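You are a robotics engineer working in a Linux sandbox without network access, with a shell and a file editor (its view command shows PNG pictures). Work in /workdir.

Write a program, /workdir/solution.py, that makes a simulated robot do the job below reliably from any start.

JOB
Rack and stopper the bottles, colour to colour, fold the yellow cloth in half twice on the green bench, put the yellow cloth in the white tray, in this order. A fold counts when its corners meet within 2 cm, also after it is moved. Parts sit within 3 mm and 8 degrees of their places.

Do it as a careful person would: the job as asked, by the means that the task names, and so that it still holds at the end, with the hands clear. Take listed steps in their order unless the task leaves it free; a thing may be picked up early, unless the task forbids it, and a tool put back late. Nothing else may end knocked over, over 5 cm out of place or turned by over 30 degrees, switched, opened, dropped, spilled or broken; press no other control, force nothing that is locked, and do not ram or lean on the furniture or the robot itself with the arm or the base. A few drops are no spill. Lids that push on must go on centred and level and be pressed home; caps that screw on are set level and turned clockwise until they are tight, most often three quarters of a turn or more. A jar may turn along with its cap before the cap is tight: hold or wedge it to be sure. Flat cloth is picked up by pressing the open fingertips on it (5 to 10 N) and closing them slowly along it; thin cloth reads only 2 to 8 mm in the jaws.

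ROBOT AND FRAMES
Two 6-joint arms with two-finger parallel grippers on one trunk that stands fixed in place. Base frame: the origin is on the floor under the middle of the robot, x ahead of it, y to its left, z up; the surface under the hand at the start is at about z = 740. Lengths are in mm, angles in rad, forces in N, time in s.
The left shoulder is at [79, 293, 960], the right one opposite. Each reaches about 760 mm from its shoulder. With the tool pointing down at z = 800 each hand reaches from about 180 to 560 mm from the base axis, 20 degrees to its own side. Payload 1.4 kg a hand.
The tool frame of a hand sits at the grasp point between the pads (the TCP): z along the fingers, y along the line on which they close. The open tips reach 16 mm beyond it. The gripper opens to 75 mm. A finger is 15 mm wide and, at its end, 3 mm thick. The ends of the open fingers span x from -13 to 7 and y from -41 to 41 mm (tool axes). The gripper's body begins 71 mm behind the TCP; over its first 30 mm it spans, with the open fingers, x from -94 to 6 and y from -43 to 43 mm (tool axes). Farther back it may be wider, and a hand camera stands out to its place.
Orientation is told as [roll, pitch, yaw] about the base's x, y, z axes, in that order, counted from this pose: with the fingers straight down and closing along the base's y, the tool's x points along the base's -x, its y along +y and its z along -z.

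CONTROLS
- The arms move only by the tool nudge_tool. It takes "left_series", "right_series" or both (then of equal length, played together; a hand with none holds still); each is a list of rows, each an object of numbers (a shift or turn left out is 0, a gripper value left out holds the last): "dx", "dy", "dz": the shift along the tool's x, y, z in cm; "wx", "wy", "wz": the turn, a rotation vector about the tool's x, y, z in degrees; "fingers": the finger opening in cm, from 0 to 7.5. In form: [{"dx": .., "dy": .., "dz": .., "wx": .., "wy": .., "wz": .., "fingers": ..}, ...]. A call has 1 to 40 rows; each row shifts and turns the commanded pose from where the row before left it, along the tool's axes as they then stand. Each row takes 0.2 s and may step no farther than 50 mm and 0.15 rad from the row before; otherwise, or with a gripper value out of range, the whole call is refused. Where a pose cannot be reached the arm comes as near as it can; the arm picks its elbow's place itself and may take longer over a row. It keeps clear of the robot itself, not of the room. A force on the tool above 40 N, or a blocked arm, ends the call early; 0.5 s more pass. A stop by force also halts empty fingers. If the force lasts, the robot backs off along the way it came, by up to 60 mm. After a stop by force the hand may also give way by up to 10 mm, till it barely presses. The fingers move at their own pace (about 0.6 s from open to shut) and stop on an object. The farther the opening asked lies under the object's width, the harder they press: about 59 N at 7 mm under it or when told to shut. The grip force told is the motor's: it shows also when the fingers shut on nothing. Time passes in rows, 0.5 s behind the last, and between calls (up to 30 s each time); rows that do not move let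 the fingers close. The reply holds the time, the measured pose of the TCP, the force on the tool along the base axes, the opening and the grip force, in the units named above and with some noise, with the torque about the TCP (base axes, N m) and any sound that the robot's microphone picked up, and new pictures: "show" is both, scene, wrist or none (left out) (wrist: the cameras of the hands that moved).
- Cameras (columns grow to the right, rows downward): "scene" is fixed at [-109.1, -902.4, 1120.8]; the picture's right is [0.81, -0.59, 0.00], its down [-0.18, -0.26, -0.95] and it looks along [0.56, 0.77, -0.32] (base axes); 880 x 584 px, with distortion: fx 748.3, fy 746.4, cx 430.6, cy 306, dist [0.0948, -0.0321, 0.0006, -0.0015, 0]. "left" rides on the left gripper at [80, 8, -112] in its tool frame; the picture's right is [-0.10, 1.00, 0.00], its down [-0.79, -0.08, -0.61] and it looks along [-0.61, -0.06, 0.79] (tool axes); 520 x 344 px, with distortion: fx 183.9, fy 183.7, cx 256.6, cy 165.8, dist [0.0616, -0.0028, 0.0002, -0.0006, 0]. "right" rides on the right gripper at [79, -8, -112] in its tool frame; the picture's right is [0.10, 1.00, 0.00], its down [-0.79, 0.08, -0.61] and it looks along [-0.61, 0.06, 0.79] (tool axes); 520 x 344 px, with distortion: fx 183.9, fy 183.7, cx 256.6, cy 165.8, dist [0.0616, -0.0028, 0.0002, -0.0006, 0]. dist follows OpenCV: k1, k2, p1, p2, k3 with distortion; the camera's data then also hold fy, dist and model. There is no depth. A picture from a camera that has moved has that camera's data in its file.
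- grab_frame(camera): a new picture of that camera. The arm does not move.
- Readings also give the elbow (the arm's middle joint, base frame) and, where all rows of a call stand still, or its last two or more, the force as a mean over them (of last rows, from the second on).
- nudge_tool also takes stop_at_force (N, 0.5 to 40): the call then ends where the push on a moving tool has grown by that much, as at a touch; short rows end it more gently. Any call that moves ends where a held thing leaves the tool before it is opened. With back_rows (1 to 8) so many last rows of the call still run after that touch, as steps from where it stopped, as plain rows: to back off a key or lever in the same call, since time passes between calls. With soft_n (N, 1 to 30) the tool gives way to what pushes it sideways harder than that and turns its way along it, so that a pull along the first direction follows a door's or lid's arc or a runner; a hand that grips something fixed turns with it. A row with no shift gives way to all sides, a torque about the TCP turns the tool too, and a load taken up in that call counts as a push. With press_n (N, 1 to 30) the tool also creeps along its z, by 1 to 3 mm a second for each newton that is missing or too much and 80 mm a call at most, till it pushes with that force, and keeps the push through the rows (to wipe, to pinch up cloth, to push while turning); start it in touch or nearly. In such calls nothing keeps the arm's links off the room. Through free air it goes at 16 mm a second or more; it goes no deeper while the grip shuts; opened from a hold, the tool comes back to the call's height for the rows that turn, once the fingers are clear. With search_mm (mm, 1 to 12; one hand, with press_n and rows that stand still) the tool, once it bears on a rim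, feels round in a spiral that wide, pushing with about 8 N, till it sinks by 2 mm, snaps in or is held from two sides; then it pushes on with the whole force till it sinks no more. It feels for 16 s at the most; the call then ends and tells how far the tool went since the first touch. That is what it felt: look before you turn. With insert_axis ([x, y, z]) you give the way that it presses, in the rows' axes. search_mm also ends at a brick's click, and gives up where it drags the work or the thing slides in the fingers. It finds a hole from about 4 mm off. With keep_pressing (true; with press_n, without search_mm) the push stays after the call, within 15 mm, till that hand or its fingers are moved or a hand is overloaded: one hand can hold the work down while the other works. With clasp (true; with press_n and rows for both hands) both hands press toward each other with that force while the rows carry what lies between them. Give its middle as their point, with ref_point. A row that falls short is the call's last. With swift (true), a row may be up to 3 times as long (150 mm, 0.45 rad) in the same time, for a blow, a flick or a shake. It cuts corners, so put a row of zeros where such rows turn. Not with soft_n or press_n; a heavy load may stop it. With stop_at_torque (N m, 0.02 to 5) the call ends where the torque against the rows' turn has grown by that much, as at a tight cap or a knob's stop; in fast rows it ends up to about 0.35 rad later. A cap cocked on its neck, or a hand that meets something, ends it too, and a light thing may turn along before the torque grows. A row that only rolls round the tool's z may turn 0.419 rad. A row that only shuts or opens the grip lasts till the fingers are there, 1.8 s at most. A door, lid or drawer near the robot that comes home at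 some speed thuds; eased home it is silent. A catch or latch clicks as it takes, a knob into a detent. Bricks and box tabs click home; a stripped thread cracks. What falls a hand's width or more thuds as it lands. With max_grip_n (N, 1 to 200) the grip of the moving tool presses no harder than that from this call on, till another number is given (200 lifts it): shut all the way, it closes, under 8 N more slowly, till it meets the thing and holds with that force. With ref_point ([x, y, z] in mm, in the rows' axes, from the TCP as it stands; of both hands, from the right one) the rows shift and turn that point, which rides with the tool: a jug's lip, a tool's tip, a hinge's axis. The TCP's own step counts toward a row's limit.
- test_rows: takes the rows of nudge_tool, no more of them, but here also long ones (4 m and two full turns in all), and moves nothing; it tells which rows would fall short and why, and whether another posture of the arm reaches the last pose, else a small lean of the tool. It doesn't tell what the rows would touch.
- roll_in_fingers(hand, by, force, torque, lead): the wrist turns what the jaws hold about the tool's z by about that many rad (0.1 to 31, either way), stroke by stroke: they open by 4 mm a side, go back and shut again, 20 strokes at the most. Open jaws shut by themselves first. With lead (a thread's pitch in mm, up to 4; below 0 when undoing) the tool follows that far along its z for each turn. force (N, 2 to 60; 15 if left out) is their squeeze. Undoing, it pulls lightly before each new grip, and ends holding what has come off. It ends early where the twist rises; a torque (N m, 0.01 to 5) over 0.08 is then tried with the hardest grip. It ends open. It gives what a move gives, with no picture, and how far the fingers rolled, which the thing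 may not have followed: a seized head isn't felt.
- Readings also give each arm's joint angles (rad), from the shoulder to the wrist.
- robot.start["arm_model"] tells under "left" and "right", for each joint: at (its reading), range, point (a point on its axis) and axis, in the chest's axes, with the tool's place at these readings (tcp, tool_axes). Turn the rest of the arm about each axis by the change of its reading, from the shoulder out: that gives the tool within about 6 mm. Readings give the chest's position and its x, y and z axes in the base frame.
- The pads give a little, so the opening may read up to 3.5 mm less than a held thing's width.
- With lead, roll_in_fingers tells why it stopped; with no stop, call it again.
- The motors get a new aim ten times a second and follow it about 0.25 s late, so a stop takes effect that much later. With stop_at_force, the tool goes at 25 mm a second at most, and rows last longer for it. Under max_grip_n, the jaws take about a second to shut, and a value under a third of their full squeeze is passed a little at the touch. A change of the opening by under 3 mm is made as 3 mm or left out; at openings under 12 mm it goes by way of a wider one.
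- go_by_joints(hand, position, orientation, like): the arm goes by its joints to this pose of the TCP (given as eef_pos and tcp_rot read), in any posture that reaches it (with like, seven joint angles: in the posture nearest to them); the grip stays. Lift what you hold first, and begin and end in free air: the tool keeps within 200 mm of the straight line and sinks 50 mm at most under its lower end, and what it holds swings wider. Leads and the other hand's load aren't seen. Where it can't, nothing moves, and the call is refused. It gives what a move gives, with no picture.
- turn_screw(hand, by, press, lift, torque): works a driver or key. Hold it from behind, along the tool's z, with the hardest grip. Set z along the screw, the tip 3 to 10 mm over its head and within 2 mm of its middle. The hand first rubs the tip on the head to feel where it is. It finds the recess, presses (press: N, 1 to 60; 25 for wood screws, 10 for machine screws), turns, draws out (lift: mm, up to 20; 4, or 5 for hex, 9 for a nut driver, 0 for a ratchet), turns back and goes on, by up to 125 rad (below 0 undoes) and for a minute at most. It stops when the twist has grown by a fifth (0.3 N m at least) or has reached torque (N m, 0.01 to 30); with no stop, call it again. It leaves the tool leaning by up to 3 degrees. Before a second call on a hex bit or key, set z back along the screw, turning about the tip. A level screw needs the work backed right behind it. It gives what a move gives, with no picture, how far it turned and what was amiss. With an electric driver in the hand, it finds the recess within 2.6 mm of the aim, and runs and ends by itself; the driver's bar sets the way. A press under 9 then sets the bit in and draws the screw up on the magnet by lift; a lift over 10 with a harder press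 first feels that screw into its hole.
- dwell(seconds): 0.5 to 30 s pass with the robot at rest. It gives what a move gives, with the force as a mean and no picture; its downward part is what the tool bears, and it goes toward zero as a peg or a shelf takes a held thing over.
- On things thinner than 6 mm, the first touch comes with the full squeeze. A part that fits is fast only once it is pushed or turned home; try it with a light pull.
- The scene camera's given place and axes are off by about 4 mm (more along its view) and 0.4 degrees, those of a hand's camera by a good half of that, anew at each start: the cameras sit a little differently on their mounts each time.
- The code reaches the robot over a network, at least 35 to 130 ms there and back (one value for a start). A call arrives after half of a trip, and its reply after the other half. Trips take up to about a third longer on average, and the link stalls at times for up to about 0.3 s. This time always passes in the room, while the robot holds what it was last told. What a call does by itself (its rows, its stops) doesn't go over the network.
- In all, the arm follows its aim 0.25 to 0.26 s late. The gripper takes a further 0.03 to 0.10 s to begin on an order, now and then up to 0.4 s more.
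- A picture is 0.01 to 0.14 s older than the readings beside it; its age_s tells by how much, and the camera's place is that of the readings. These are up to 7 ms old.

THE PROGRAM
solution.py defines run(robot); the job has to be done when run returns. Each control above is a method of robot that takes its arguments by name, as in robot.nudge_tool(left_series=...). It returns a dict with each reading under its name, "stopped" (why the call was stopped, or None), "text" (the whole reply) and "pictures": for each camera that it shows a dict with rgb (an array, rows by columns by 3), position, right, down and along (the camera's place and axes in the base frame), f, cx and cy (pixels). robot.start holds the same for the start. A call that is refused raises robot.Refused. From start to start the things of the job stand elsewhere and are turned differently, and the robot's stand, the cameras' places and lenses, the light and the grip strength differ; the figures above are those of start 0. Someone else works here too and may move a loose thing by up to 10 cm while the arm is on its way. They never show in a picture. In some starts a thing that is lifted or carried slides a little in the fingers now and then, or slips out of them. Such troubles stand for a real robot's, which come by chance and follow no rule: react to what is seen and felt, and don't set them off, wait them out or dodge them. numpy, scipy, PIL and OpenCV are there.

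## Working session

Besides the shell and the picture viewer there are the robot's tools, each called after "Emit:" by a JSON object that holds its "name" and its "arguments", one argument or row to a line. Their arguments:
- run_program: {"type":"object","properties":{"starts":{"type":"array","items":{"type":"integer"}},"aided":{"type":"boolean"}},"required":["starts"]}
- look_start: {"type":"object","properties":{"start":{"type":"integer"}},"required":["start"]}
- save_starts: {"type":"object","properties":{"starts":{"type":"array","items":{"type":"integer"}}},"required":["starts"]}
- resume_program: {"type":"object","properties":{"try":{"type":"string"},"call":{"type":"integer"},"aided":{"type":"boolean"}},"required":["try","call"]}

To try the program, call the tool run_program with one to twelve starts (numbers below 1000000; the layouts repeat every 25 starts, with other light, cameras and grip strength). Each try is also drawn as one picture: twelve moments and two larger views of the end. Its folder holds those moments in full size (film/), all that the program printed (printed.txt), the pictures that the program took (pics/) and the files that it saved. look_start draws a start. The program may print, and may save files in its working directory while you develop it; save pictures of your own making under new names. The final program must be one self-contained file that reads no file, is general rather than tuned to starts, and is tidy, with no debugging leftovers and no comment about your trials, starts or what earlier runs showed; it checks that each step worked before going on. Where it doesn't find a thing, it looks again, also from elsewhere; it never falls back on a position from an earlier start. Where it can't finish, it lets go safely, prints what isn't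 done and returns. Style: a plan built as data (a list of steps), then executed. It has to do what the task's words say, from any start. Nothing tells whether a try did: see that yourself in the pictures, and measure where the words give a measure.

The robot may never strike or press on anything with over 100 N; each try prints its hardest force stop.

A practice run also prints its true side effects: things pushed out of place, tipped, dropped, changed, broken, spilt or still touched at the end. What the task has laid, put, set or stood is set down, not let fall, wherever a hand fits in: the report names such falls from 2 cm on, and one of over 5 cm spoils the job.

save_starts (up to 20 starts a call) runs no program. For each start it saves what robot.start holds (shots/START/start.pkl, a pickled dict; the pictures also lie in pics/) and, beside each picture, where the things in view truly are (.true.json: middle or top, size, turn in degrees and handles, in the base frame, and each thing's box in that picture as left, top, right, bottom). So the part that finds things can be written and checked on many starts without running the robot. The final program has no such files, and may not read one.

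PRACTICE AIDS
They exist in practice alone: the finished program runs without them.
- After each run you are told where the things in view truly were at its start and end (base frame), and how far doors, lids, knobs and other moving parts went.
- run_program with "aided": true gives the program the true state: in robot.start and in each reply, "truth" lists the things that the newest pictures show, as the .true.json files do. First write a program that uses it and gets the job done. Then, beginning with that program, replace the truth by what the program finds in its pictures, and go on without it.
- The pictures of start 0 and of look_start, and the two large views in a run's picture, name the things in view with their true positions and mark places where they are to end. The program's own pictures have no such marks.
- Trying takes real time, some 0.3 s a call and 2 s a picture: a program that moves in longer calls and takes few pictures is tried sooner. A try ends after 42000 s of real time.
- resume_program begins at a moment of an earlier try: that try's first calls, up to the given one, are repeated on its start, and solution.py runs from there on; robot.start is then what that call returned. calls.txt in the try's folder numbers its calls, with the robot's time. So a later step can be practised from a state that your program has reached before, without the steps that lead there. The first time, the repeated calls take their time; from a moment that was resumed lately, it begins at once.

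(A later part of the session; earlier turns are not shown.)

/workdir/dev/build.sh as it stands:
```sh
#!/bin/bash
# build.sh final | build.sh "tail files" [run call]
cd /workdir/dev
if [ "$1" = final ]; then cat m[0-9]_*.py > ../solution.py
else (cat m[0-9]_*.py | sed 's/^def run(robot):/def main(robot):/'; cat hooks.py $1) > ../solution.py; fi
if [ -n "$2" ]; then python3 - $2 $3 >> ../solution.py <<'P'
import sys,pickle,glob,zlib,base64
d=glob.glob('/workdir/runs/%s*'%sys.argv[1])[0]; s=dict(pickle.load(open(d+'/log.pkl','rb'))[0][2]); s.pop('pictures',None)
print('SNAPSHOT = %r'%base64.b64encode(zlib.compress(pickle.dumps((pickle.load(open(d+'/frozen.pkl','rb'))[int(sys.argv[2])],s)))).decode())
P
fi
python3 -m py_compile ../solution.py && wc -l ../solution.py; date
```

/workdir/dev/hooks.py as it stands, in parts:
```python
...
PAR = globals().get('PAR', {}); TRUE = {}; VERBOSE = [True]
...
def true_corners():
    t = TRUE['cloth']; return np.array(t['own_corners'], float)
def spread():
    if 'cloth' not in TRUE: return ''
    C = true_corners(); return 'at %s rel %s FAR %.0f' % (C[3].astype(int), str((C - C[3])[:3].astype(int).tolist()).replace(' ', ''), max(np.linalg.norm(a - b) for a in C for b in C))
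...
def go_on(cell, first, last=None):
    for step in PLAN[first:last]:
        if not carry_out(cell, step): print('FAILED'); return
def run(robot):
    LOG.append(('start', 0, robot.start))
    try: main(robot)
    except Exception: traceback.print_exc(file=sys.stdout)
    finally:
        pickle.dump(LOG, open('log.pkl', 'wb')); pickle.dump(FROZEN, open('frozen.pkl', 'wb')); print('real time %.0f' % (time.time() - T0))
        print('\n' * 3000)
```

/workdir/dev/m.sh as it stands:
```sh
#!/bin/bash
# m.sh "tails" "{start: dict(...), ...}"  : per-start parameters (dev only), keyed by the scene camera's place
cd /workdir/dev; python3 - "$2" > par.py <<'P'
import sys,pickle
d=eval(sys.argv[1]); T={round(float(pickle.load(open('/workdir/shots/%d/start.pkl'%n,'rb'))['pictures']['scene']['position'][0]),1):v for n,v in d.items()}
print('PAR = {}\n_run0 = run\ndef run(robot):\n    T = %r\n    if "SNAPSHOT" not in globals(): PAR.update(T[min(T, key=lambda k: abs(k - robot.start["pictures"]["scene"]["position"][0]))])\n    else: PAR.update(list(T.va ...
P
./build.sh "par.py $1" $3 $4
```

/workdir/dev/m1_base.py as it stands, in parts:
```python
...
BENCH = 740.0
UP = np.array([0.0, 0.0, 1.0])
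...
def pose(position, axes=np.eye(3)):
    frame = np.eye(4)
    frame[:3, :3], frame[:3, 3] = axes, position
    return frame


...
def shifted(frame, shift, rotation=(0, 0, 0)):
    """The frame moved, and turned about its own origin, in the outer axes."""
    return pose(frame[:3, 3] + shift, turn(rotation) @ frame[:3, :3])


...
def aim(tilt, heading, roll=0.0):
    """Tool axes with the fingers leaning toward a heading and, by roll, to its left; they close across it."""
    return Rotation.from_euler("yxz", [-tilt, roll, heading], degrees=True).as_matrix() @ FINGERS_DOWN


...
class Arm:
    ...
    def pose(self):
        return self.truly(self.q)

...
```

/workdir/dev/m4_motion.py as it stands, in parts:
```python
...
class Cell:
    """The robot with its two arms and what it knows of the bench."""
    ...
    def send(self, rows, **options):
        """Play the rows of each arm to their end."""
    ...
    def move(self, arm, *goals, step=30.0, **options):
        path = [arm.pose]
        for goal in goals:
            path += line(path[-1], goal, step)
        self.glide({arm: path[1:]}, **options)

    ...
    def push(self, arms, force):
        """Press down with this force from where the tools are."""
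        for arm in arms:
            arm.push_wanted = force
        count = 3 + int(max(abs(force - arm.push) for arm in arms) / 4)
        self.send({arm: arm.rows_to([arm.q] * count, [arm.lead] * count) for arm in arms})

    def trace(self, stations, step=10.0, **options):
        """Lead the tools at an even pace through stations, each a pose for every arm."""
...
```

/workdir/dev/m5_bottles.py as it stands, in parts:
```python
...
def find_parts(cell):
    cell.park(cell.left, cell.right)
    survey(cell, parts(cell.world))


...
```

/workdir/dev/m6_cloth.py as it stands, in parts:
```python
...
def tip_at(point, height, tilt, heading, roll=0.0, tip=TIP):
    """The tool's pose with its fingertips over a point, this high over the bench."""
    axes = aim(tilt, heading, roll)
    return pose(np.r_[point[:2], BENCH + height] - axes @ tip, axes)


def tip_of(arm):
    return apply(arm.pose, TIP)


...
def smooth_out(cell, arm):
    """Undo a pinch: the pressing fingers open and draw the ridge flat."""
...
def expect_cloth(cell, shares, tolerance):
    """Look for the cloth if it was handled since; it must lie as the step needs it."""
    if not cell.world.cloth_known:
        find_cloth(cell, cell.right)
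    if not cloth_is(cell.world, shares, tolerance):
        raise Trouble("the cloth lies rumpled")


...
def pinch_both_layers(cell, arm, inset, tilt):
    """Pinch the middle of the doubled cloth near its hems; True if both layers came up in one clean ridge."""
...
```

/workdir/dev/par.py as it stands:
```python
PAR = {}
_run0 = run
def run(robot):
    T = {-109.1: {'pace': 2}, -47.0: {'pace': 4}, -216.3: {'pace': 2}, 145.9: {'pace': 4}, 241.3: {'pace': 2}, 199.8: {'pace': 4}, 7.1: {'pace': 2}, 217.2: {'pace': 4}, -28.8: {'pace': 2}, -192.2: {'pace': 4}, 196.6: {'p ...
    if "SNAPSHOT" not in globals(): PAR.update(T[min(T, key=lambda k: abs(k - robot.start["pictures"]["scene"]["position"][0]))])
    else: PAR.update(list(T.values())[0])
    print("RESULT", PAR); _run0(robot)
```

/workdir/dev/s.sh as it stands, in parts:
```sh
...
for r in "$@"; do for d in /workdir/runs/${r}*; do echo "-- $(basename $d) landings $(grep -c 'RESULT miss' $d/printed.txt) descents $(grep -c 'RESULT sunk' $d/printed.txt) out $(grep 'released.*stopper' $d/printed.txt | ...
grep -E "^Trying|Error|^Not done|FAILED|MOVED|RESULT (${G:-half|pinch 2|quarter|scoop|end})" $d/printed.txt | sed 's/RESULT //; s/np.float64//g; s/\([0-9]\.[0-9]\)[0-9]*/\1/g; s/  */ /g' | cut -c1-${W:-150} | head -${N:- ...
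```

Emit:
{"name": "run_program", "arguments": {
  "starts": [0,1,2,3,4,5,6,7,8,9,10,11],
  "aided": true
}}

```text
start 0: the program ran to its end; ended at 200 s after 103 calls; force stops 0; side effects: none; picture: runs/039_start0/film.png
truly, at the start (base frame, mm): bottle rack middle [440.0, 160.0, 753.0], turned -90.0 degrees; red density bottle middle [638.0, 95.0, 783.0], turned -90.0 degrees; red stopper middle [569.0, 167.0, 765.0], turned -90.0 degrees; blue density bottle middle [639.0, 239.0, 783.0], turned -90.0 degrees; blue stopper middle [568.0, 95.0, 765.0], turned -90.0 degrees; black density bottle middle [639.0, 167.0, 783.0], turned -90.0 degrees; black stopper middle [569.0, 239.0, 765.0], turned -90.0 degrees; yellow cloth middle [514.0, -160.0, 741.0], its own corners [[367.0, -326.0, 741.0], [664.0, -329.0, 742.0], [662.0, 10.0, 741.0], [364.0, 6.0, 746.0]], 100% lying open; green bench top [520.0, -160.0, 740.0], turned -90.0 degrees; cloth tray top [510.0, -490.0, 744.0], turned -90.0 degrees; bottle tray middle [609.0, 167.0, 748.0], turned -90.0 degrees; white tray middle [510.0, -490.0, 752.0], turned -90.0 degrees; density bottle leaflet middle [785.0, -198.0, 873.0], turned -95.0 degrees
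truly, at the end (base frame, mm): bottle rack middle [440.0, 160.0, 753.0], turned -90.0 degrees; red density bottle middle [638.0, 95.0, 783.0], turned -90.0 degrees; red stopper middle [569.0, 167.0, 765.0], turned -90.0 degrees; blue density bottle middle [639.0, 239.0, 783.0], turned -90.0 degrees; blue stopper middle [568.0, 95.0, 765.0], turned -90.0 degrees; black density bottle middle [639.0, 167.0, 783.0], turned -90.0 degrees; black stopper middle [569.0, 239.0, 765.0], turned -90.0 degrees; yellow cloth middle [501.0, -494.0, 748.0], its own corners [[579.0, -425.0, 746.0], [580.0, -427.0, 745.0], [583.0, -421.0, 749.0], [580.0, -422.0, 748.0]], 26% lying open; green bench top [520.0, -160.0, 740.0], turned -90.0 degrees; cloth tray top [510.0, -490.0, 744.0], turned -90.0 degrees; white tray middle [510.0, -490.0, 752.0], turned -90.0 degrees

start 1: the program ran to its end; ended at 231 s after 123 calls; force stops 0; side effects: none; picture: runs/039_start1/film.png
truly, at the start (base frame, mm): bottle rack middle [440.0, 310.0, 753.0], turned -90.0 degrees; red density bottle middle [626.0, 237.0, 783.0], turned -90.0 degrees; red stopper middle [556.0, 309.0, 765.0], turned -90.0 degrees; blue density bottle middle [626.0, 381.0, 783.0], turned -90.0 degrees; blue stopper middle [556.0, 237.0, 765.0], turned -90.0 degrees; black density bottle middle [626.0, 309.0, 783.0], turned -90.0 degrees; black stopper middle [556.0, 381.0, 765.0], turned -90.0 degrees; yellow cloth middle [514.0, -10.0, 741.0], its own corners [[367.0, -176.0, 741.0], [664.0, -179.0, 742.0], [662.0, 160.0, 741.0], [364.0, 156.0, 746.0]], 100% lying open; green bench top [520.0, -10.0, 740.0], turned -90.0 degrees; cloth tray top [510.0, -340.0, 744.0], turned -90.0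 degrees; white tray middle [510.0, -340.0, 752.0], turned -90.0 degrees
truly, at the end (base frame, mm): bottle rack middle [440.0, 310.0, 753.0], turned -90.0 degrees; red density bottle middle [626.0, 237.0, 783.0], turned -90.0 degrees; red stopper middle [556.0, 309.0, 765.0], turned -90.0 degrees; blue density bottle middle [626.0, 381.0, 783.0], turned -90.0 degrees; blue stopper middle [556.0, 237.0, 765.0], turned -90.0 degrees; black density bottle middle [626.0, 309.0, 783.0], turned -90.0 degrees; black stopper middle [556.0, 381.0, 765.0], turned -90.0 degrees; yellow cloth middle [499.0, -345.0, 748.0], its own corners [[574.0, -274.0, 746.0], [576.0, -277.0, 745.0], [584.0, -276.0, 748.0], [581.0, -275.0, 746.0]], 26% lying open; green bench top [520.0, -10.0, 740.0], turned -90.0 degrees; cloth tray top [510.0, -340.0, 744.0], turned -90.0 degrees; white tray middle [510.0, -340.0, 752.0], turned -90.0 degrees

start 2: the program ran to its end; ended at 218 s after 107 calls; force stops 0; side effects: none; picture: runs/039_start2/film.png
truly, at the start (base frame, mm): bottle rack middle [440.0, 260.0, 753.0], turned -90.0 degrees; red density bottle middle [637.0, 177.0, 783.0], turned -90.0 degrees; red stopper middle [568.0, 249.0, 765.0], turned -90.0 degrees; blue density bottle middle [638.0, 321.0, 783.0], turned -90.0 degrees; blue stopper middle [567.0, 177.0, 765.0], turned -90.0 degrees; black density bottle middle [638.0, 249.0, 783.0], turned -90.0 degrees; black stopper middle [568.0, 321.0, 765.0], turned -90.0 degrees; yellow cloth middle [514.0, -60.0, 741.0], its own corners [[367.0, -226.0, 741.0], [664.0, -229.0, 742.0], [662.0, 110.0, 741.0], [364.0, 106.0, 746.0]], 100% lying open; green bench top [520.0, -60.0, 740.0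], turned -90.0 degrees; cloth tray top [510.0, -390.0, 744.0], turned -90.0 degrees; white tray middle [510.0, -390.0, 752.0], turned -90.0 degrees
truly, at the end (base frame, mm): bottle rack middle [440.0, 260.0, 753.0], turned -90.0 degrees; red density bottle middle [637.0, 177.0, 783.0], turned -90.0 degrees; red stopper middle [568.0, 249.0, 765.0], turned -90.0 degrees; blue density bottle middle [638.0, 321.0, 783.0], turned -90.0 degrees; blue stopper middle [567.0, 177.0, 765.0], turned -90.0 degrees; black density bottle middle [638.0, 249.0, 783.0], turned -90.0 degrees; black stopper middle [568.0, 321.0, 765.0], turned -90.0 degrees; yellow cloth middle [502.0, -393.0, 748.0], its own corners [[579.0, -324.0, 746.0], [581.0, -326.0, 745.0], [591.0, -328.0, 747.0], [588.0, -327.0, 746.0]], 27% lying open; green bench top [520.0, -60.0, 740.0], turned -90.0 degrees; cloth tray top [510.0, -390.0, 744.0], turned -90.0 degrees; white tray middle [510.0, -390.0, 752.0], turned -90.0 degrees
truly, parts that move: chest of test sheets this monday drawer slides from 0 (shut) to 260 (open) mm: 0 at the start, 0 to 0 on the way, 0 at the end; chest of test sheets this tuesday drawer slides from 0 (shut) to 260 (open) mm: 0 at the start, 0 to 0 on the way, 0 at the end

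start 3: the program ran to its end; ended at 215 s after 115 calls; force stops 0; side effects: none; picture: runs/039_start3/film.png
truly, at the start (base frame, mm): bottle rack middle [440.0, 210.0, 753.0], turned -90.0 degrees; red density bottle middle [641.0, 131.0, 783.0], turned -86.0 degrees; red stopper middle [566.0, 198.0, 765.0], turned -86.0 degrees; blue density bottle middle [631.0, 275.0, 783.0], turned -86.0 degrees; blue stopper middle [571.0, 126.0, 765.0], turned -86.0 degrees; black density bottle middle [636.0, 203.0, 783.0], turned -86.0 degrees; black stopper middle [561.0, 270.0, 765.0], turned -86.0 degrees; yellow cloth middle [514.0, -110.0, 741.0], its own corners [[367.0, -276.0, 741.0], [664.0, -279.0, 742.0], [662.0, 60.0, 741.0], [364.0, 56.0, 746.0]], 100% lying open; green bench top [520.0, -110.0, 740.0], turned -90.0 degrees; cloth tray top [510.0, -440.0, 744.0], turned -90.0 degrees
truly, at the end (base frame, mm): bottle rack middle [440.0, 210.0, 753.0], turned -90.0 degrees; red density bottle middle [641.0, 131.0, 783.0], turned -86.0 degrees; red stopper middle [566.0, 198.0, 765.0], turned -86.0 degrees; blue density bottle middle [631.0, 275.0, 783.0], turned -86.0 degrees; blue stopper middle [571.0, 126.0, 765.0], turned -86.0 degrees; black density bottle middle [636.0, 203.0, 783.0], turned -86.0 degrees; black stopper middle [561.0, 270.0, 765.0], turned -86.0 degrees; yellow cloth middle [503.0, -439.0, 748.0], its own corners [[583.0, -372.0, 746.0], [583.0, -374.0, 745.0], [589.0, -369.0, 750.0], [586.0, -371.0, 748.0]], 27% lying open; green bench top [520.0, -110.0, 740.0], turned -90.0 degrees; cloth tray top [510.0, -440.0, 744.0], turned -90.0 degrees; white tray middle [510.0, -440.0, 752.0], turned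 -90.0 degrees

start 4: the program ran to its end; ended at 204 s after 107 calls; force stops 0; side effects: none; picture: runs/039_start4/film.png
truly, at the start (base frame, mm): bottle rack middle [440.0, 260.0, 753.0], turned -90.0 degrees; red density bottle middle [624.0, 176.0, 783.0], turned -89.0 degrees; red stopper middle [553.0, 247.0, 765.0], turned -89.0 degrees; blue density bottle middle [622.0, 320.0, 783.0], turned -89.0 degrees; blue stopper middle [554.0, 175.0, 765.0], turned -89.0 degrees; black density bottle middle [623.0, 248.0, 783.0], turned -89.0 degrees; black stopper middle [552.0, 319.0, 765.0], turned -89.0 degrees; yellow cloth middle [514.0, -60.0, 741.0], its own corners [[367.0, -226.0, 741.0], [664.0, -229.0, 742.0], [662.0, 110.0, 741.0], [364.0, 106.0, 746.0]], 100% lying open; green bench top [520.0, -60.0, 740.0], turned -90.0 degrees; cloth tray top [510.0, -390.0, 744.0], turned -90.0 degrees
truly, at the end (base frame, mm): bottle rack middle [440.0, 260.0, 753.0], turned -90.0 degrees; red density bottle middle [624.0, 176.0, 783.0], turned -89.0 degrees; red stopper middle [553.0, 247.0, 765.0], turned -89.0 degrees; blue stopper middle [554.0, 175.0, 765.0], turned -89.0 degrees; black density bottle middle [623.0, 248.0, 783.0], turned -89.0 degrees; black stopper middle [552.0, 319.0, 765.0], turned -89.0 degrees; yellow cloth middle [501.0, -391.0, 748.0], its own corners [[580.0, -324.0, 746.0], [580.0, -325.0, 745.0], [588.0, -323.0, 749.0], [586.0, -326.0, 748.0]], 27% lying open; green bench top [520.0, -60.0, 740.0], turned -90.0 degrees; cloth tray top [510.0, -390.0, 744.0], turned -90.0 degrees; white tray middle [510.0, -390.0, 752.0], turned -90.0 degrees
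truly, parts that move: chest of test sheets this monday drawer slides from 0 (shut) to 260 (open) mm: 0 at the start, 0 to 0 on the way, 0 at the end

start 5: the program ran to its end; ended at 205 s after 111 calls; force stops 0; side effects: none; picture: runs/039_start5/film.png
truly, at the start (base frame, mm): bottle rack middle [440.0, 360.0, 753.0], turned -90.0 degrees; red density bottle middle [620.0, 288.0, 783.0], turned -90.0 degrees; red stopper middle [550.0, 360.0, 765.0], turned -90.0 degrees; blue density bottle middle [620.0, 432.0, 783.0], turned -90.0 degrees; blue stopper middle [550.0, 288.0, 765.0], turned -90.0 degrees; black density bottle middle [620.0, 360.0, 783.0], turned -90.0 degrees; black stopper middle [550.0, 432.0, 765.0], turned -90.0 degrees; yellow cloth middle [514.0, 40.0, 741.0], its own corners [[367.0, -126.0, 741.0], [664.0, -129.0, 742.0], [662.0, 210.0, 741.0], [364.0, 206.0, 746.0]], 100% lying open; green bench top [520.0, 40.0, 740.0], turned -90.0 degrees; cloth tray top [510.0, -290.0, 744.0], turned -90.0 degrees; white tray middle [510.0, -290.0, 752.0], turned -90.0 degrees
truly, at the end (base frame, mm): bottle rack middle [440.0, 360.0, 753.0], turned -90.0 degrees; red density bottle middle [620.0, 288.0, 783.0], turned -90.0 degrees; red stopper middle [550.0, 360.0, 765.0], turned -90.0 degrees; blue density bottle middle [620.0, 432.0, 783.0], turned -90.0 degrees; blue stopper middle [550.0, 288.0, 765.0], turned -90.0 degrees; black density bottle middle [620.0, 360.0, 783.0], turned -90.0 degrees; black stopper middle [550.0, 432.0, 765.0], turned -90.0 degrees; yellow cloth middle [499.0, -299.0, 748.0], its own corners [[584.0, -232.0, 746.0], [584.0, -236.0, 745.0], [581.0, -231.0, 749.0],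 [578.0, -230.0, 748.0]], 26% lying open; green bench top [520.0, 40.0, 740.0], turned -90.0 degrees; cloth tray top [510.0, -290.0, 744.0], turned -90.0 degrees; white tray middle [510.0, -290.0, 752.0], turned -90.0 degrees; bottle tray middle [590.0, 360.0, 748.0], turned -90.0 degrees; density bottle leaflet middle [784.0, -31.0, 873.0], turned -89.0 degrees
truly, parts that move: chest of test sheets this monday drawer slides from 0 (shut) to 260 (open) mm: 0 at the start, 0 to 0 on the way, 0 at the end; chest of test sheets this tuesday drawer slides from 0 (shut) to 260 (open) mm: 0 at the start, 0 to 0 on the way, 0 at the end

start 6: the program ran to its end; ended at 227 s after 119 calls; force stops 0; side effects: none; picture: runs/039_start6/film.png
truly, at the start (base frame, mm): bottle rack middle [440.0, 310.0, 753.0], turned -90.0 degrees; red density bottle middle [626.0, 231.0, 783.0], turned -89.0 degrees; red stopper middle [555.0, 303.0, 765.0], turned -89.0 degrees; blue density bottle middle [624.0, 375.0, 783.0], turned -89.0 degrees; blue stopper middle [556.0, 231.0, 765.0], turned -89.0 degrees; black density bottle middle [625.0, 303.0, 783.0], turned -89.0 degrees; black stopper middle [554.0, 375.0, 765.0], turned -89.0 degrees; yellow cloth middle [514.0, -10.0, 741.0], its own corners [[367.0, -176.0, 741.0], [664.0, -179.0, 742.0], [662.0, 160.0, 741.0], [364.0, 156.0, 746.0]], 100% lying open; green bench top [520.0, -10.0, 740.0], turned -90.0 degrees; cloth tray top [510.0, -340.0, 744.0], turned -90.0 degrees; white tray middle [510.0, -340.0, 752.0], turned -90.0 degrees
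truly, at the end (base frame, mm): bottle rack middle [440.0, 310.0, 753.0], turned -90.0 degrees; red density bottle middle [626.0, 231.0, 783.0], turned -89.0 degrees; red stopper middle [555.0, 303.0, 765.0], turned -89.0 degrees; blue density bottle middle [624.0, 375.0, 783.0], turned -89.0 degrees; blue stopper middle [556.0, 231.0, 765.0], turned -89.0 degrees; black density bottle middle [625.0, 303.0, 783.0], turned -89.0 degrees; yellow cloth middle [501.0, -349.0, 748.0], its own corners [[582.0, -282.0, 746.0], [578.0, -283.0, 745.0], [587.0, -281.0, 750.0], [586.0, -281.0, 748.0]], 26% lying open; green bench top [520.0, -10.0, 740.0], turned -90.0 degrees; cloth tray top [510.0, -340.0, 744.0], turned -90.0 degrees; white tray middle [510.0, -340.0, 752.0], turned -90.0 degrees; bottle tray middle [595.0, 303.0, 748.0], turned -89.0 degrees
truly, parts that move: chest of test sheets this monday drawer slides from 0 (shut) to 260 (open) mm: 0 at the start, 0 to 0 on the way, 0 at the end

start 7: the program ran to its end; ended at 226 s after 121 calls; force stops 0; side effects: none; picture: runs/039_start7/film.png
truly, at the start (base frame, mm): bottle rack middle [440.0, 360.0, 753.0], turned -90.0 degrees; red density bottle middle [622.0, 281.0, 783.0], turned -92.0 degrees; red stopper middle [554.0, 355.0, 765.0], turned -92.0 degrees; blue density bottle middle [626.0, 425.0, 783.0], turned -92.0 degrees; blue stopper middle [552.0, 284.0, 765.0], turned -92.0 degrees; black density bottle middle [624.0, 353.0, 783.0], turned -92.0 degrees; black stopper middle [556.0, 427.0, 765.0], turned -92.0 degrees; yellow cloth middle [514.0, 40.0, 741.0], its own corners [[367.0, -126.0, 741.0], [664.0, -129.0, 742.0], [662.0, 210.0, 741.0],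 [364.0, 206.0, 746.0]], 100% lying open; green bench top [520.0, 40.0, 740.0], turned -90.0 degrees; cloth tray top [510.0, -290.0, 744.0], turned -90.0 degrees; white tray middle [510.0, -290.0, 752.0], turned -90.0 degrees
truly, at the end (base frame, mm): bottle rack middle [440.0, 360.0, 753.0], turned -90.0 degrees; red density bottle middle [622.0, 281.0, 783.0], turned -92.0 degrees; blue density bottle middle [626.0, 425.0, 783.0], turned -92.0 degrees; blue stopper middle [552.0, 284.0, 765.0], turned -92.0 degrees; black density bottle middle [624.0, 353.0, 783.0], turned -92.0 degrees; black stopper middle [556.0, 427.0, 765.0], turned -92.0 degrees; yellow cloth middle [515.0, -288.0, 754.0], its own corners [[594.0, -221.0, 745.0], [564.0, -232.0, 748.0], [596.0, -227.0, 747.0], [592.0, -219.0, 746.0]], 25% lying open; green bench top [520.0, 40.0, 740.0], turned -90.0 degrees; cloth tray top [510.0, -290.0, 744.0], turned -90.0 degrees; white tray middle [510.0, -290.0, 752.0], turned -90.0 degrees; bottle tray middle [594.0, 354.0, 748.0], turned -92.0 degrees

start 8: the program ran to its end; ended at 217 s after 109 calls; force stops 0; side effects: none; picture: runs/039_start8/film.png
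truly, at the start (base frame, mm): bottle rack middle [440.0, 210.0, 753.0], turned -90.0 degrees; red density bottle middle [632.0, 119.0, 783.0], turned -90.0 degrees; red stopper middle [562.0, 191.0, 765.0], turned -90.0 degrees; blue density bottle middle [631.0, 263.0, 783.0], turned -90.0 degrees; blue stopper middle [562.0, 119.0, 765.0], turned -90.0 degrees; black density bottle middle [632.0, 191.0, 783.0], turned -90.0 degrees; black stopper middle [561.0, 263.0, 765.0], turned -90.0 degrees; yellow cloth middle [514.0, -110.0, 741.0], its own corners [[367.0, -276.0, 741.0], [664.0, -279.0, 742.0], [662.0, 60.0, 741.0], [364.0, 56.0, 746.0]], 100% lying open; green bench top [520.0, -110.0, 740.0], turned -90.0 degrees; cloth tray top [510.0, -440.0, 744.0], turned -90.0 degrees
truly, at the end (base frame, mm): bottle rack middle [440.0, 210.0, 753.0], turned -90.0 degrees; red density bottle middle [632.0, 119.0, 783.0], turned -90.0 degrees; red stopper middle [562.0, 191.0, 765.0], turned -90.0 degrees; blue density bottle middle [631.0, 263.0, 783.0], turned -90.0 degrees; blue stopper middle [562.0, 119.0, 765.0], turned -90.0 degrees; black density bottle middle [632.0, 191.0, 783.0], turned -90.0 degrees; black stopper middle [561.0, 263.0, 765.0], turned -90.0 degrees; yellow cloth middle [502.0, -444.0, 748.0], its own corners [[582.0, -374.0, 746.0], [580.0, -376.0, 745.0], [585.0, -373.0, 750.0], [582.0, -373.0, 748.0]], 26% lying open; green bench top [520.0, -110.0, 740.0], turned -90.0 degrees; cloth tray top [510.0, -440.0, 744.0], turned -90.0 degrees; white tray middle [510.0, -440.0, 752.0], turned -90.0 degrees

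start 9: the program ran to its end; ended at 211 s after 113 calls; force stops 0; side effects: none; picture: runs/039_start9/film.png
truly, at the start (base frame, mm): bottle rack middle [440.0, 310.0, 753.0], turned -90.0 degrees; red density bottle middle [639.0, 221.0, 783.0], turned -87.0 degrees; red stopper middle [565.0, 289.0, 765.0], turned -87.0 degrees; blue density bottle middle [631.0, 365.0, 783.0], turned -87.0 degrees; blue stopper middle [569.0, 217.0, 765.0], turned -87.0 degrees; black density bottle middle [635.0, 293.0, 783.0], turned -87.0 degrees; black stopper middle [561.0, 361.0, 765.0], turned -87.0 degrees; yellow cloth middle [514.0, -10.0, 741.0], its own corners [[367.0, -176.0, 741.0], [664.0, -179.0, 742.0], [662.0, 160.0, 741.0], [364.0, 156.0, 746.0]], 100% lying open; green bench top [520.0, -10.0, 740.0], turned -90.0 degrees; cloth tray top [510.0, -340.0, 744.0], turned -90.0 degrees
truly, at the end (base frame, mm): bottle rack middle [440.0, 310.0, 753.0], turned -90.0 degrees; red density bottle middle [639.0, 221.0, 783.0], turned -87.0 degrees; red stopper middle [565.0, 289.0, 765.0], turned -87.0 degrees; blue density bottle middle [631.0, 365.0, 783.0], turned -87.0 degrees; blue stopper middle [569.0, 217.0, 765.0], turned -87.0 degrees; black density bottle middle [635.0, 293.0, 783.0], turned -87.0 degrees; black stopper middle [561.0, 361.0, 765.0], turned -87.0 degrees; yellow cloth middle [501.0, -347.0, 748.0], its own corners [[579.0, -278.0, 746.0], [580.0, -280.0, 745.0], [589.0, -281.0, 748.0], [585.0, -280.0, 747.0]], 27% lying open; green bench top [520.0, -10.0, 740.0], turned -90.0 degrees; cloth tray top [510.0, -340.0, 744.0], turned -90.0 degrees; white tray middle [510.0, -340.0, 752.0], turned -90.0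 degrees
truly, parts that move: chest of test sheets this monday drawer slides from 0 (shut) to 260 (open) mm: 0 at the start, 0 to 0 on the way, 0 at the end

start 10: the program ran to its end; ended at 210 s after 109 calls; force stops 0; side effects: none; picture: runs/039_start10/film.png
truly, at the start (base frame, mm): bottle rack middle [440.0, 260.0, 753.0], turned -90.0 degrees; red density bottle middle [639.0, 187.0, 783.0], turned -89.0 degrees; red stopper middle [567.0, 257.0, 765.0], turned -89.0 degrees; blue density bottle middle [635.0, 331.0, 783.0], turned -89.0 degrees; blue stopper middle [569.0, 185.0, 765.0], turned -89.0 degrees; black density bottle middle [637.0, 259.0, 783.0], turned -89.0 degrees; black stopper middle [565.0, 329.0, 765.0], turned -89.0 degrees; yellow cloth middle [514.0, -60.0, 741.0], its own corners [[367.0, -226.0, 741.0], [664.0, -229.0, 742.0], [662.0, 110.0, 741.0], [364.0, 106.0, 746.0]], 100% lying open; green bench top [520.0, -60.0, 740.0], turned -90.0 degrees; cloth tray top [510.0, -390.0, 744.0], turned -90.0 degrees; white tray middle [510.0, -390.0, 752.0], turned -90.0 degrees
truly, at the end (base frame, mm): bottle rack middle [440.0, 260.0, 753.0], turned -90.0 degrees; red density bottle middle [639.0, 187.0, 783.0], turned -89.0 degrees; red stopper middle [567.0, 257.0, 765.0], turned -89.0 degrees; blue density bottle middle [635.0, 331.0, 783.0], turned -89.0 degrees; blue stopper middle [569.0, 185.0, 765.0], turned -89.0 degrees; black density bottle middle [637.0, 259.0, 783.0], turned -89.0 degrees; yellow cloth middle [513.0, -395.0, 748.0], its own corners [[584.0, -318.0, 746.0], [590.0, -327.0, 745.0], [598.0, -325.0, 748.0], [592.0, -321.0, 746.0]], 27% lying open; green bench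 top [520.0, -60.0, 740.0], turned -90.0 degrees; cloth tray top [510.0, -390.0, 744.0], turned -90.0 degrees; white tray middle [510.0, -390.0, 752.0], turned -90.0 degrees

start 11: the program ran to its end; ended at 223 s after 123 calls; force stops 0; side effects: none; picture: runs/039_start11/film.png
truly, at the start (base frame, mm): bottle rack middle [440.0, 260.0, 753.0], turned -90.0 degrees; red density bottle middle [630.0, 167.0, 783.0], turned -89.0 degrees; red stopper middle [559.0, 238.0, 765.0], turned -89.0 degrees; blue density bottle middle [627.0, 311.0, 783.0], turned -89.0 degrees; blue stopper middle [560.0, 166.0, 765.0], turned -89.0 degrees; black density bottle middle [629.0, 239.0, 783.0], turned -89.0 degrees; black stopper middle [557.0, 310.0, 765.0], turned -89.0 degrees; yellow cloth middle [514.0, -60.0, 741.0], its own corners [[367.0, -226.0, 741.0], [664.0, -229.0, 742.0], [662.0, 110.0, 741.0], [364.0, 106.0, 746.0]], 100% lying open; green bench top [520.0, -60.0, 740.0], turned -90.0 degrees; cloth tray top [510.0, -390.0, 744.0], turned -90.0 degrees
truly, at the end (base frame, mm): bottle rack middle [440.0, 260.0, 753.0], turned -90.0 degrees; red density bottle middle [630.0, 167.0, 783.0], turned -89.0 degrees; red stopper middle [559.0, 238.0, 765.0], turned -89.0 degrees; blue density bottle middle [627.0, 311.0, 783.0], turned -89.0 degrees; blue stopper middle [560.0, 166.0, 765.0], turned -89.0 degrees; black density bottle middle [629.0, 239.0, 783.0], turned -89.0 degrees; black stopper middle [557.0, 310.0, 765.0], turned -89.0 degrees; yellow cloth middle [505.0, -392.0, 748.0], its own corners [[582.0, -320.0, 746.0], [582.0, -323.0, 745.0], [587.0, -319.0, 750.0], [584.0, -320.0, 748.0]], 26% lying open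; green bench top [520.0, -60.0, 740.0], turned -90.0 degrees; cloth tray top [510.0, -390.0, 744.0], turned -90.0 degrees; white tray middle [510.0, -390.0, 752.0], turned -90.0 degrees
```

```bash
cd /workdir/dev; ./c.sh 039
```

```text
039/0 | {pace:2} | f1 R6,-2 L4,0 | p2 8,23 w3.1 | Q 10 [-7,-3],[-3,-7],[2,0] h-16 | S 15 | E 8 [-1,-3],[0,-5],[3,1]
039/1 | {pace:4} | f1 R6,-2 L3,0 | p2 8,23 w4.6 | Q 15 [-10,4],[-6,-2],[4,-1] h-18 | S 20 | E 10 [-7,1],[-5,-2],[3,-1]
039/2 | {pace:2} | f1 R7,-2 L3,0 | p2 8,23 w3.4 | Q 13 [-10,1],[-5,-3],[3,0] h-17 | S 18 | E 13 [-9,3],[-7,1],[3,-1]
039/3 | {pace:4} | f1 R9,-1 L3,1 | p2 12,24 w4.4 | Q 11 [-7,0],[-2,-5],[4,1] h-17 | S 11 | E 9 [-3,-1],[-3,-3],[3,2]
039/4 | {pace:2} | f1 R6,-2 L3,1 | p2 8,23 w3.4 | Q 12 [-9,1],[-5,-3],[3,1] h-18 | S 14 | E 9 [-6,2],[-6,1],[2,3]
039/5 | {pace:4} | f1 R3,-3 L2,-1 | p2 8,23 w4.2 | Q 15 [3,-3],[7,-13],[3,1] h-13 | S 13 | E 9 [6,-2],[6,-6],[3,-1]
039/6 | {pace:2} | f1 R8,-1 L4,0 | p2 10,24 w3.2 | Q 13 [-6,-3],[1,-11],[2,1] h-15 | S 14 | E 10 [-4,-1],[-8,-2],[1,0]
039/7 | {pace:4} | f1 R8,-1 L2,0 | p2 16,27 w3.8 | Q 28 [1,-2],[-9,-26],[3,-6] h-21 | S 27 | E 32 [2,-2],[-28,-13],[4,-8]
039/8 | {pace:2} | f1 R4,-1 L2,-1 | p2 9,23 w3.1 | Q 11 [-7,0],[-4,-6],[2,3] h-13 | S 13 | E 8 [0,-1],[-2,-3],[3,0]
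039/9 | {pace:4} | f1 R6,-2 L3,0 | p2 9,23 w4.4 | Q 12 [-8,1],[-4,-3],[4,-1] h-19 | S 17 | E 11 [-6,2],[-5,0],[4,-1]
039/10 | {pace:2} | f1 R4,-2 L4,0 | p2 8,22 w3.7 | Q 19 [-7,2],[4,-13],[3,1] h-11 | S 18 | E 16 [-8,3],[-2,-6],[6,-4]
039/11 | {pace:4} | f1 R4,-3 L3,0 | p2 9,24 w4.8 | Q 10 [-5,-3],[-3,-8],[5,-2] h-19 | S 11 | E 8 [-2,0],[-2,-3],[3,1]
```

```bash
cd /workdir/dev; for s in 0 9 5 7 10; do echo s$s; grep "RESULT way" ../runs/039_start$s/printed.txt | sed 's/RESULT way //; s/, /,/g; s/\. / /g' | tail -6; done; for s in 0 7 10; do echo t$s; grep "RESULT tway" ../runs/039_start$s/printed.txt | sed 's/RESULT tway //; s/, /,/g; s/\. / /g' ; done
```

```text
s0
[ 386 -144  858.] [[67,-61,1],[72,-62,3],[78,61,2],[74,62,1]] 3.1
[386 -93 922.] [[68,10,37],[70,1,37],[75,14,46],[71,9,40]] 2.9
[387 -52 919.] [[70,9,35],[73,1,35],[78,13,44],[74,8,38]] 2.9
[384 -62 897.] [[62,-8,10],[67,-13,10],[63,8,14],[66,-5,12]] 2.9
[ 387 -177  876.] [[70,34,1],[73,30,1],[75,33,4],[74,34,2]] 2.9
[ 388 -296  753.] [[72,136,2],[76,132,1],[80,139,4],[78,139,3]] 3.1
s9
[384   8 861.] [[67,-62,1],[72,-62,3],[81,59,3],[79,58,1]] 4.1
[383  59 920.] [[70,4,34],[72,-4,34],[83,17,45],[74,4,36]] 4.1
[385  99 920.] [[74,8,35],[76,0,35],[88,17,47],[78,7,38]] 4.1
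[384  90 898.] [[60,-13,10],[64,-23,11],[74,-3,21],[63,-12,11]] 4.1
[385 -27 875.] [[74,33,1],[77,27,1],[83,29,5],[80,30,3]] 4.1
[ 384 -146  753.] [[76,135,2],[80,131,1],[87,133,4],[84,133,3]] 4.1
s5
[388  60 858.] [[68,-64,1],[71,-65,3],[75,68,3],[72,69,1]] 4.1
[386 110 920.] [[70,19,36],[66,10,34],[75,45,47],[66,21,35]] 3.9
[388 150 920.] [[73,16,36],[69,8,34],[78,39,46],[70,18,35]] 3.9
[387 142 897.] [[65,-8,9],[64,-14,9],[68,8,16],[57,-7,7]] 3.9
[388  27 875.] [[75,28,1],[76,16,1],[75,33,2],[71,32,1]] 3.9
[390 -94 753.] [[77,138,3],[81,128,1],[77,141,5],[74,141,3]] 4.1
s7
[382  60 862.] [[90,-49,1],[94,-45,5],[96,48,4],[94,48,1]] 3.7
[382 110 924.] [[88,-16,46],[80,-17,46],[89,-2,55],[86,-13,48]] 3.5
[382 149 918.] [[96,-11,41],[81,-9,38],[92,-2,49],[93,-9,43]] 3.5
[382 140 899.] [[87,-21,21],[78,-23,19],[80,-8,26],[83,-18,22]] 3.5
[384  26 875.] [[94,26,3],[84,-1,2],[91,29,8],[92,29,4]] 3.5
[382 -92 753.] [[97,135,1],[87,111,1],[98,131,4],[96,137,2]] 3.8
s10
[384 -45 860.] [[54,-68,1],[58,-67,3],[70,63,2],[66,64,1]] 3.5
[383   6 923.] [[50,31,30],[49,23,28],[68,42,43],[55,32,33]] 3.5
[383  47 918.] [[53,32,27],[50,24,25],[70,43,40],[56,34,30]] 3.5
[384  37 899.] [[45,4,1],[49,-1,3],[64,13,13],[48,6,4]] 3.5
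[384 -77 876.] [[52,47,1],[62,30,1],[65,48,2],[60,47,2]] 3.5
[ 383 -197  753.] [[53,148,2],[64,134,1],[63,148,5],[60,147,3]] 3.5
t0
[ 389 -304  781.] [[73,127,2],[77,124,1],[87,121,5],[80,130,3]] 3.1
[ 387 -254  862.] [[66,48,1],[69,44,1],[77,40,4],[72,48,2]] 3.1
[ 440 -252  918.] [[52,3,27],[43,1,21],[61,10,35],[49,5,27]] 3.1
[ 521 -278  919.] [[54,12,30],[45,8,24],[62,18,38],[51,13,30]] 3.1
[ 519 -305  903.] [[53,6,13],[44,3,7],[62,13,21],[49,8,13]] 3.1
[ 522 -394  885.] [[54,38,1],[55,34,2],[57,40,4],[54,40,1]] 3.1
[ 523 -475  836.] [[57,120,17],[58,117,16],[61,123,19],[57,121,17]] 2.9
[ 521 -567  762.] [[58,142,6],[59,140,5],[62,145,9],[59,144,8]] 2.9
t7
[386 -93 779.] [[94,131,1],[83,112,1],[95,125,5],[92,133,2]] 1.9
[386 -46 857.] [[87,71,1],[77,52,1],[87,61,3],[86,72,2]] 1.9
[440 -53 917.] [[50,6,12],[36,14,24],[53,20,30],[49,9,14]] 1.9
[521 -77 920.] [[53,13,16],[38,19,29],[52,24,34],[51,16,18]] 1.9
[ 522 -101  901.] [[57,33,1],[38,37,12],[54,40,18],[57,34,2]] 1.9
[ 521 -190  886.] [[59,70,1],[31,67,8],[50,65,11],[58,72,2]] 1.9
[ 523 -271  838.] [[58,122,1],[32,120,16],[56,120,17],[56,124,3]] 1.9
[ 523 -363  765.] [[71,142,5],[41,130,8],[72,133,7],[69,143,6]] 1.9
t10
[ 382 -202  779.] [[55,142,3],[66,128,1],[69,132,4],[63,139,2]] 6.7
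[ 382 -151  859.] [[55,74,1],[65,59,1],[69,64,4],[63,70,2]] 6.7
[ 449 -156  918.] [[45,32,21],[45,24,21],[64,38,35],[52,32,24]] 6.7
[ 528 -181  919.] [[50,28,22],[49,20,22],[67,36,35],[56,29,25]] 6.7
[ 530 -204  905.] [[48,23,7],[47,16,7],[65,29,20],[54,23,9]] 6.6
[ 531 -297  886.] [[50,54,1],[55,36,1],[64,50,6],[59,53,3]] 6.6
[ 530 -375  836.] [[55,126,23],[61,114,24],[70,119,28],[64,123,23]] 6.6
[ 531 -470  764.] [[53,152,7],[59,143,5],[67,144,8],[61,149,6]] 6.7
```

```bash
cd /workdir/dev
cat > f2.py <<'E'
BASE = ((110, 215), (100, 165), (-15, 135), (-135, 12))
VAR = {
 'base': dict(), 'roll50': dict(roll=50), 'level': dict(tilt=-5, way=((110, 215), (100, 175), (-15, 145), (-135, 12))),
 'diamond': dict(tilt=32, way=((120, 225), (110, 205), (20, 175), (-140, 12))), 'fast': dict(step=30),
 'steep': dict(way=((110, 215), (-135, 12))), 'mid': dict(way=((120, 215), (110, 195), (-20, 135), (-135, 12))),
 'roll10': dict(roll=10),
}
def lay(cell, arm, point, roll=30, tilt=10, way=BASE, step=9):
    y = tip_of(arm)[1] - point[1]
    cell.trace([{arm: tip_at(point + [0, y + 40], 120, tilt, 0, 20)}, {arm: tip_at(point + [0, y + 60], way[0][1], tilt, 0, roll)},
                {arm: tip_at(point + [0, way[0][0]], way[0][1], tilt, 0, roll)}], step=14)
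    cell.send({arm: [{}] * 4}); C = true_corners(); hang = (C - tip_of(arm)).round().astype(int)
    cell.trace([{arm: tip_at(point + [0, y], h, tilt, 0, roll)} for y, h in way[1:]], step=step)
    return hang
def main(robot):
    cell = Cell(robot); find_parts(cell); go_on(cell, 7, 9)
    world, arm = cell.world, cell.right
    cell.move(cell.left, pose([230, 480, BENCH + 200], aim(10, 30)))
    for inset in (40, 44, 37, 48):
        expect_cloth(cell, (0.5, 1), (20, 60))
        if pinch_both_layers(cell, arm, inset, 10): break
        smooth_out(cell, arm)
    cell.push([arm], 0); point = tip_of(arm)[:2]
    cell.move(arm, shifted(arm.pose, UP * 30), step=9)
    names = list(VAR); k = PAR['k'] % len(names)
    for name in names[k:] + names[:k]:
        try: hang = lay(cell, arm, point, **VAR[name])
        except Trouble as t: print('Trying', name, t); continue
        print('RESULT var', name, spread(), 'hang', hang.tolist(), arm.width)
E
cat > v.py <<'E'
import sys,glob,re,numpy as np
R={}
for r in sys.argv[1:]:
  for d in sorted(glob.glob('/workdir/runs/%s*'%r), key=lambda d:int(d.split('start')[1])):
    for m in re.finditer(r'RESULT var (\S+) .*rel (\S+) FAR (\d+) hang (.*\]\])',open(d+'/printed.txt').read()):
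        R.setdefault(m[1],[]).append((int(m[3]),np.array(eval(m[2]))[:,:2],np.array(eval(m[4]))))
for k,v in R.items():
    print('%-8s'%k,' '.join('%2d'%x[0] for x in v),'| med',np.median([x[1] for x in v],0).round().astype(int).tolist(),'FRy',' '.join('%d'%(x[1][1,1]-x[1][0,1]) for x in v),'| hang',np.median([x[2][1] for x in v],0))
E
./m.sh f2.py "{s: dict(pace=(2,4)[s%2], k=s*3) for s in range(3,13)}"
```

```text
1891 ../solution.py
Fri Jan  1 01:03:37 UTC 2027
```

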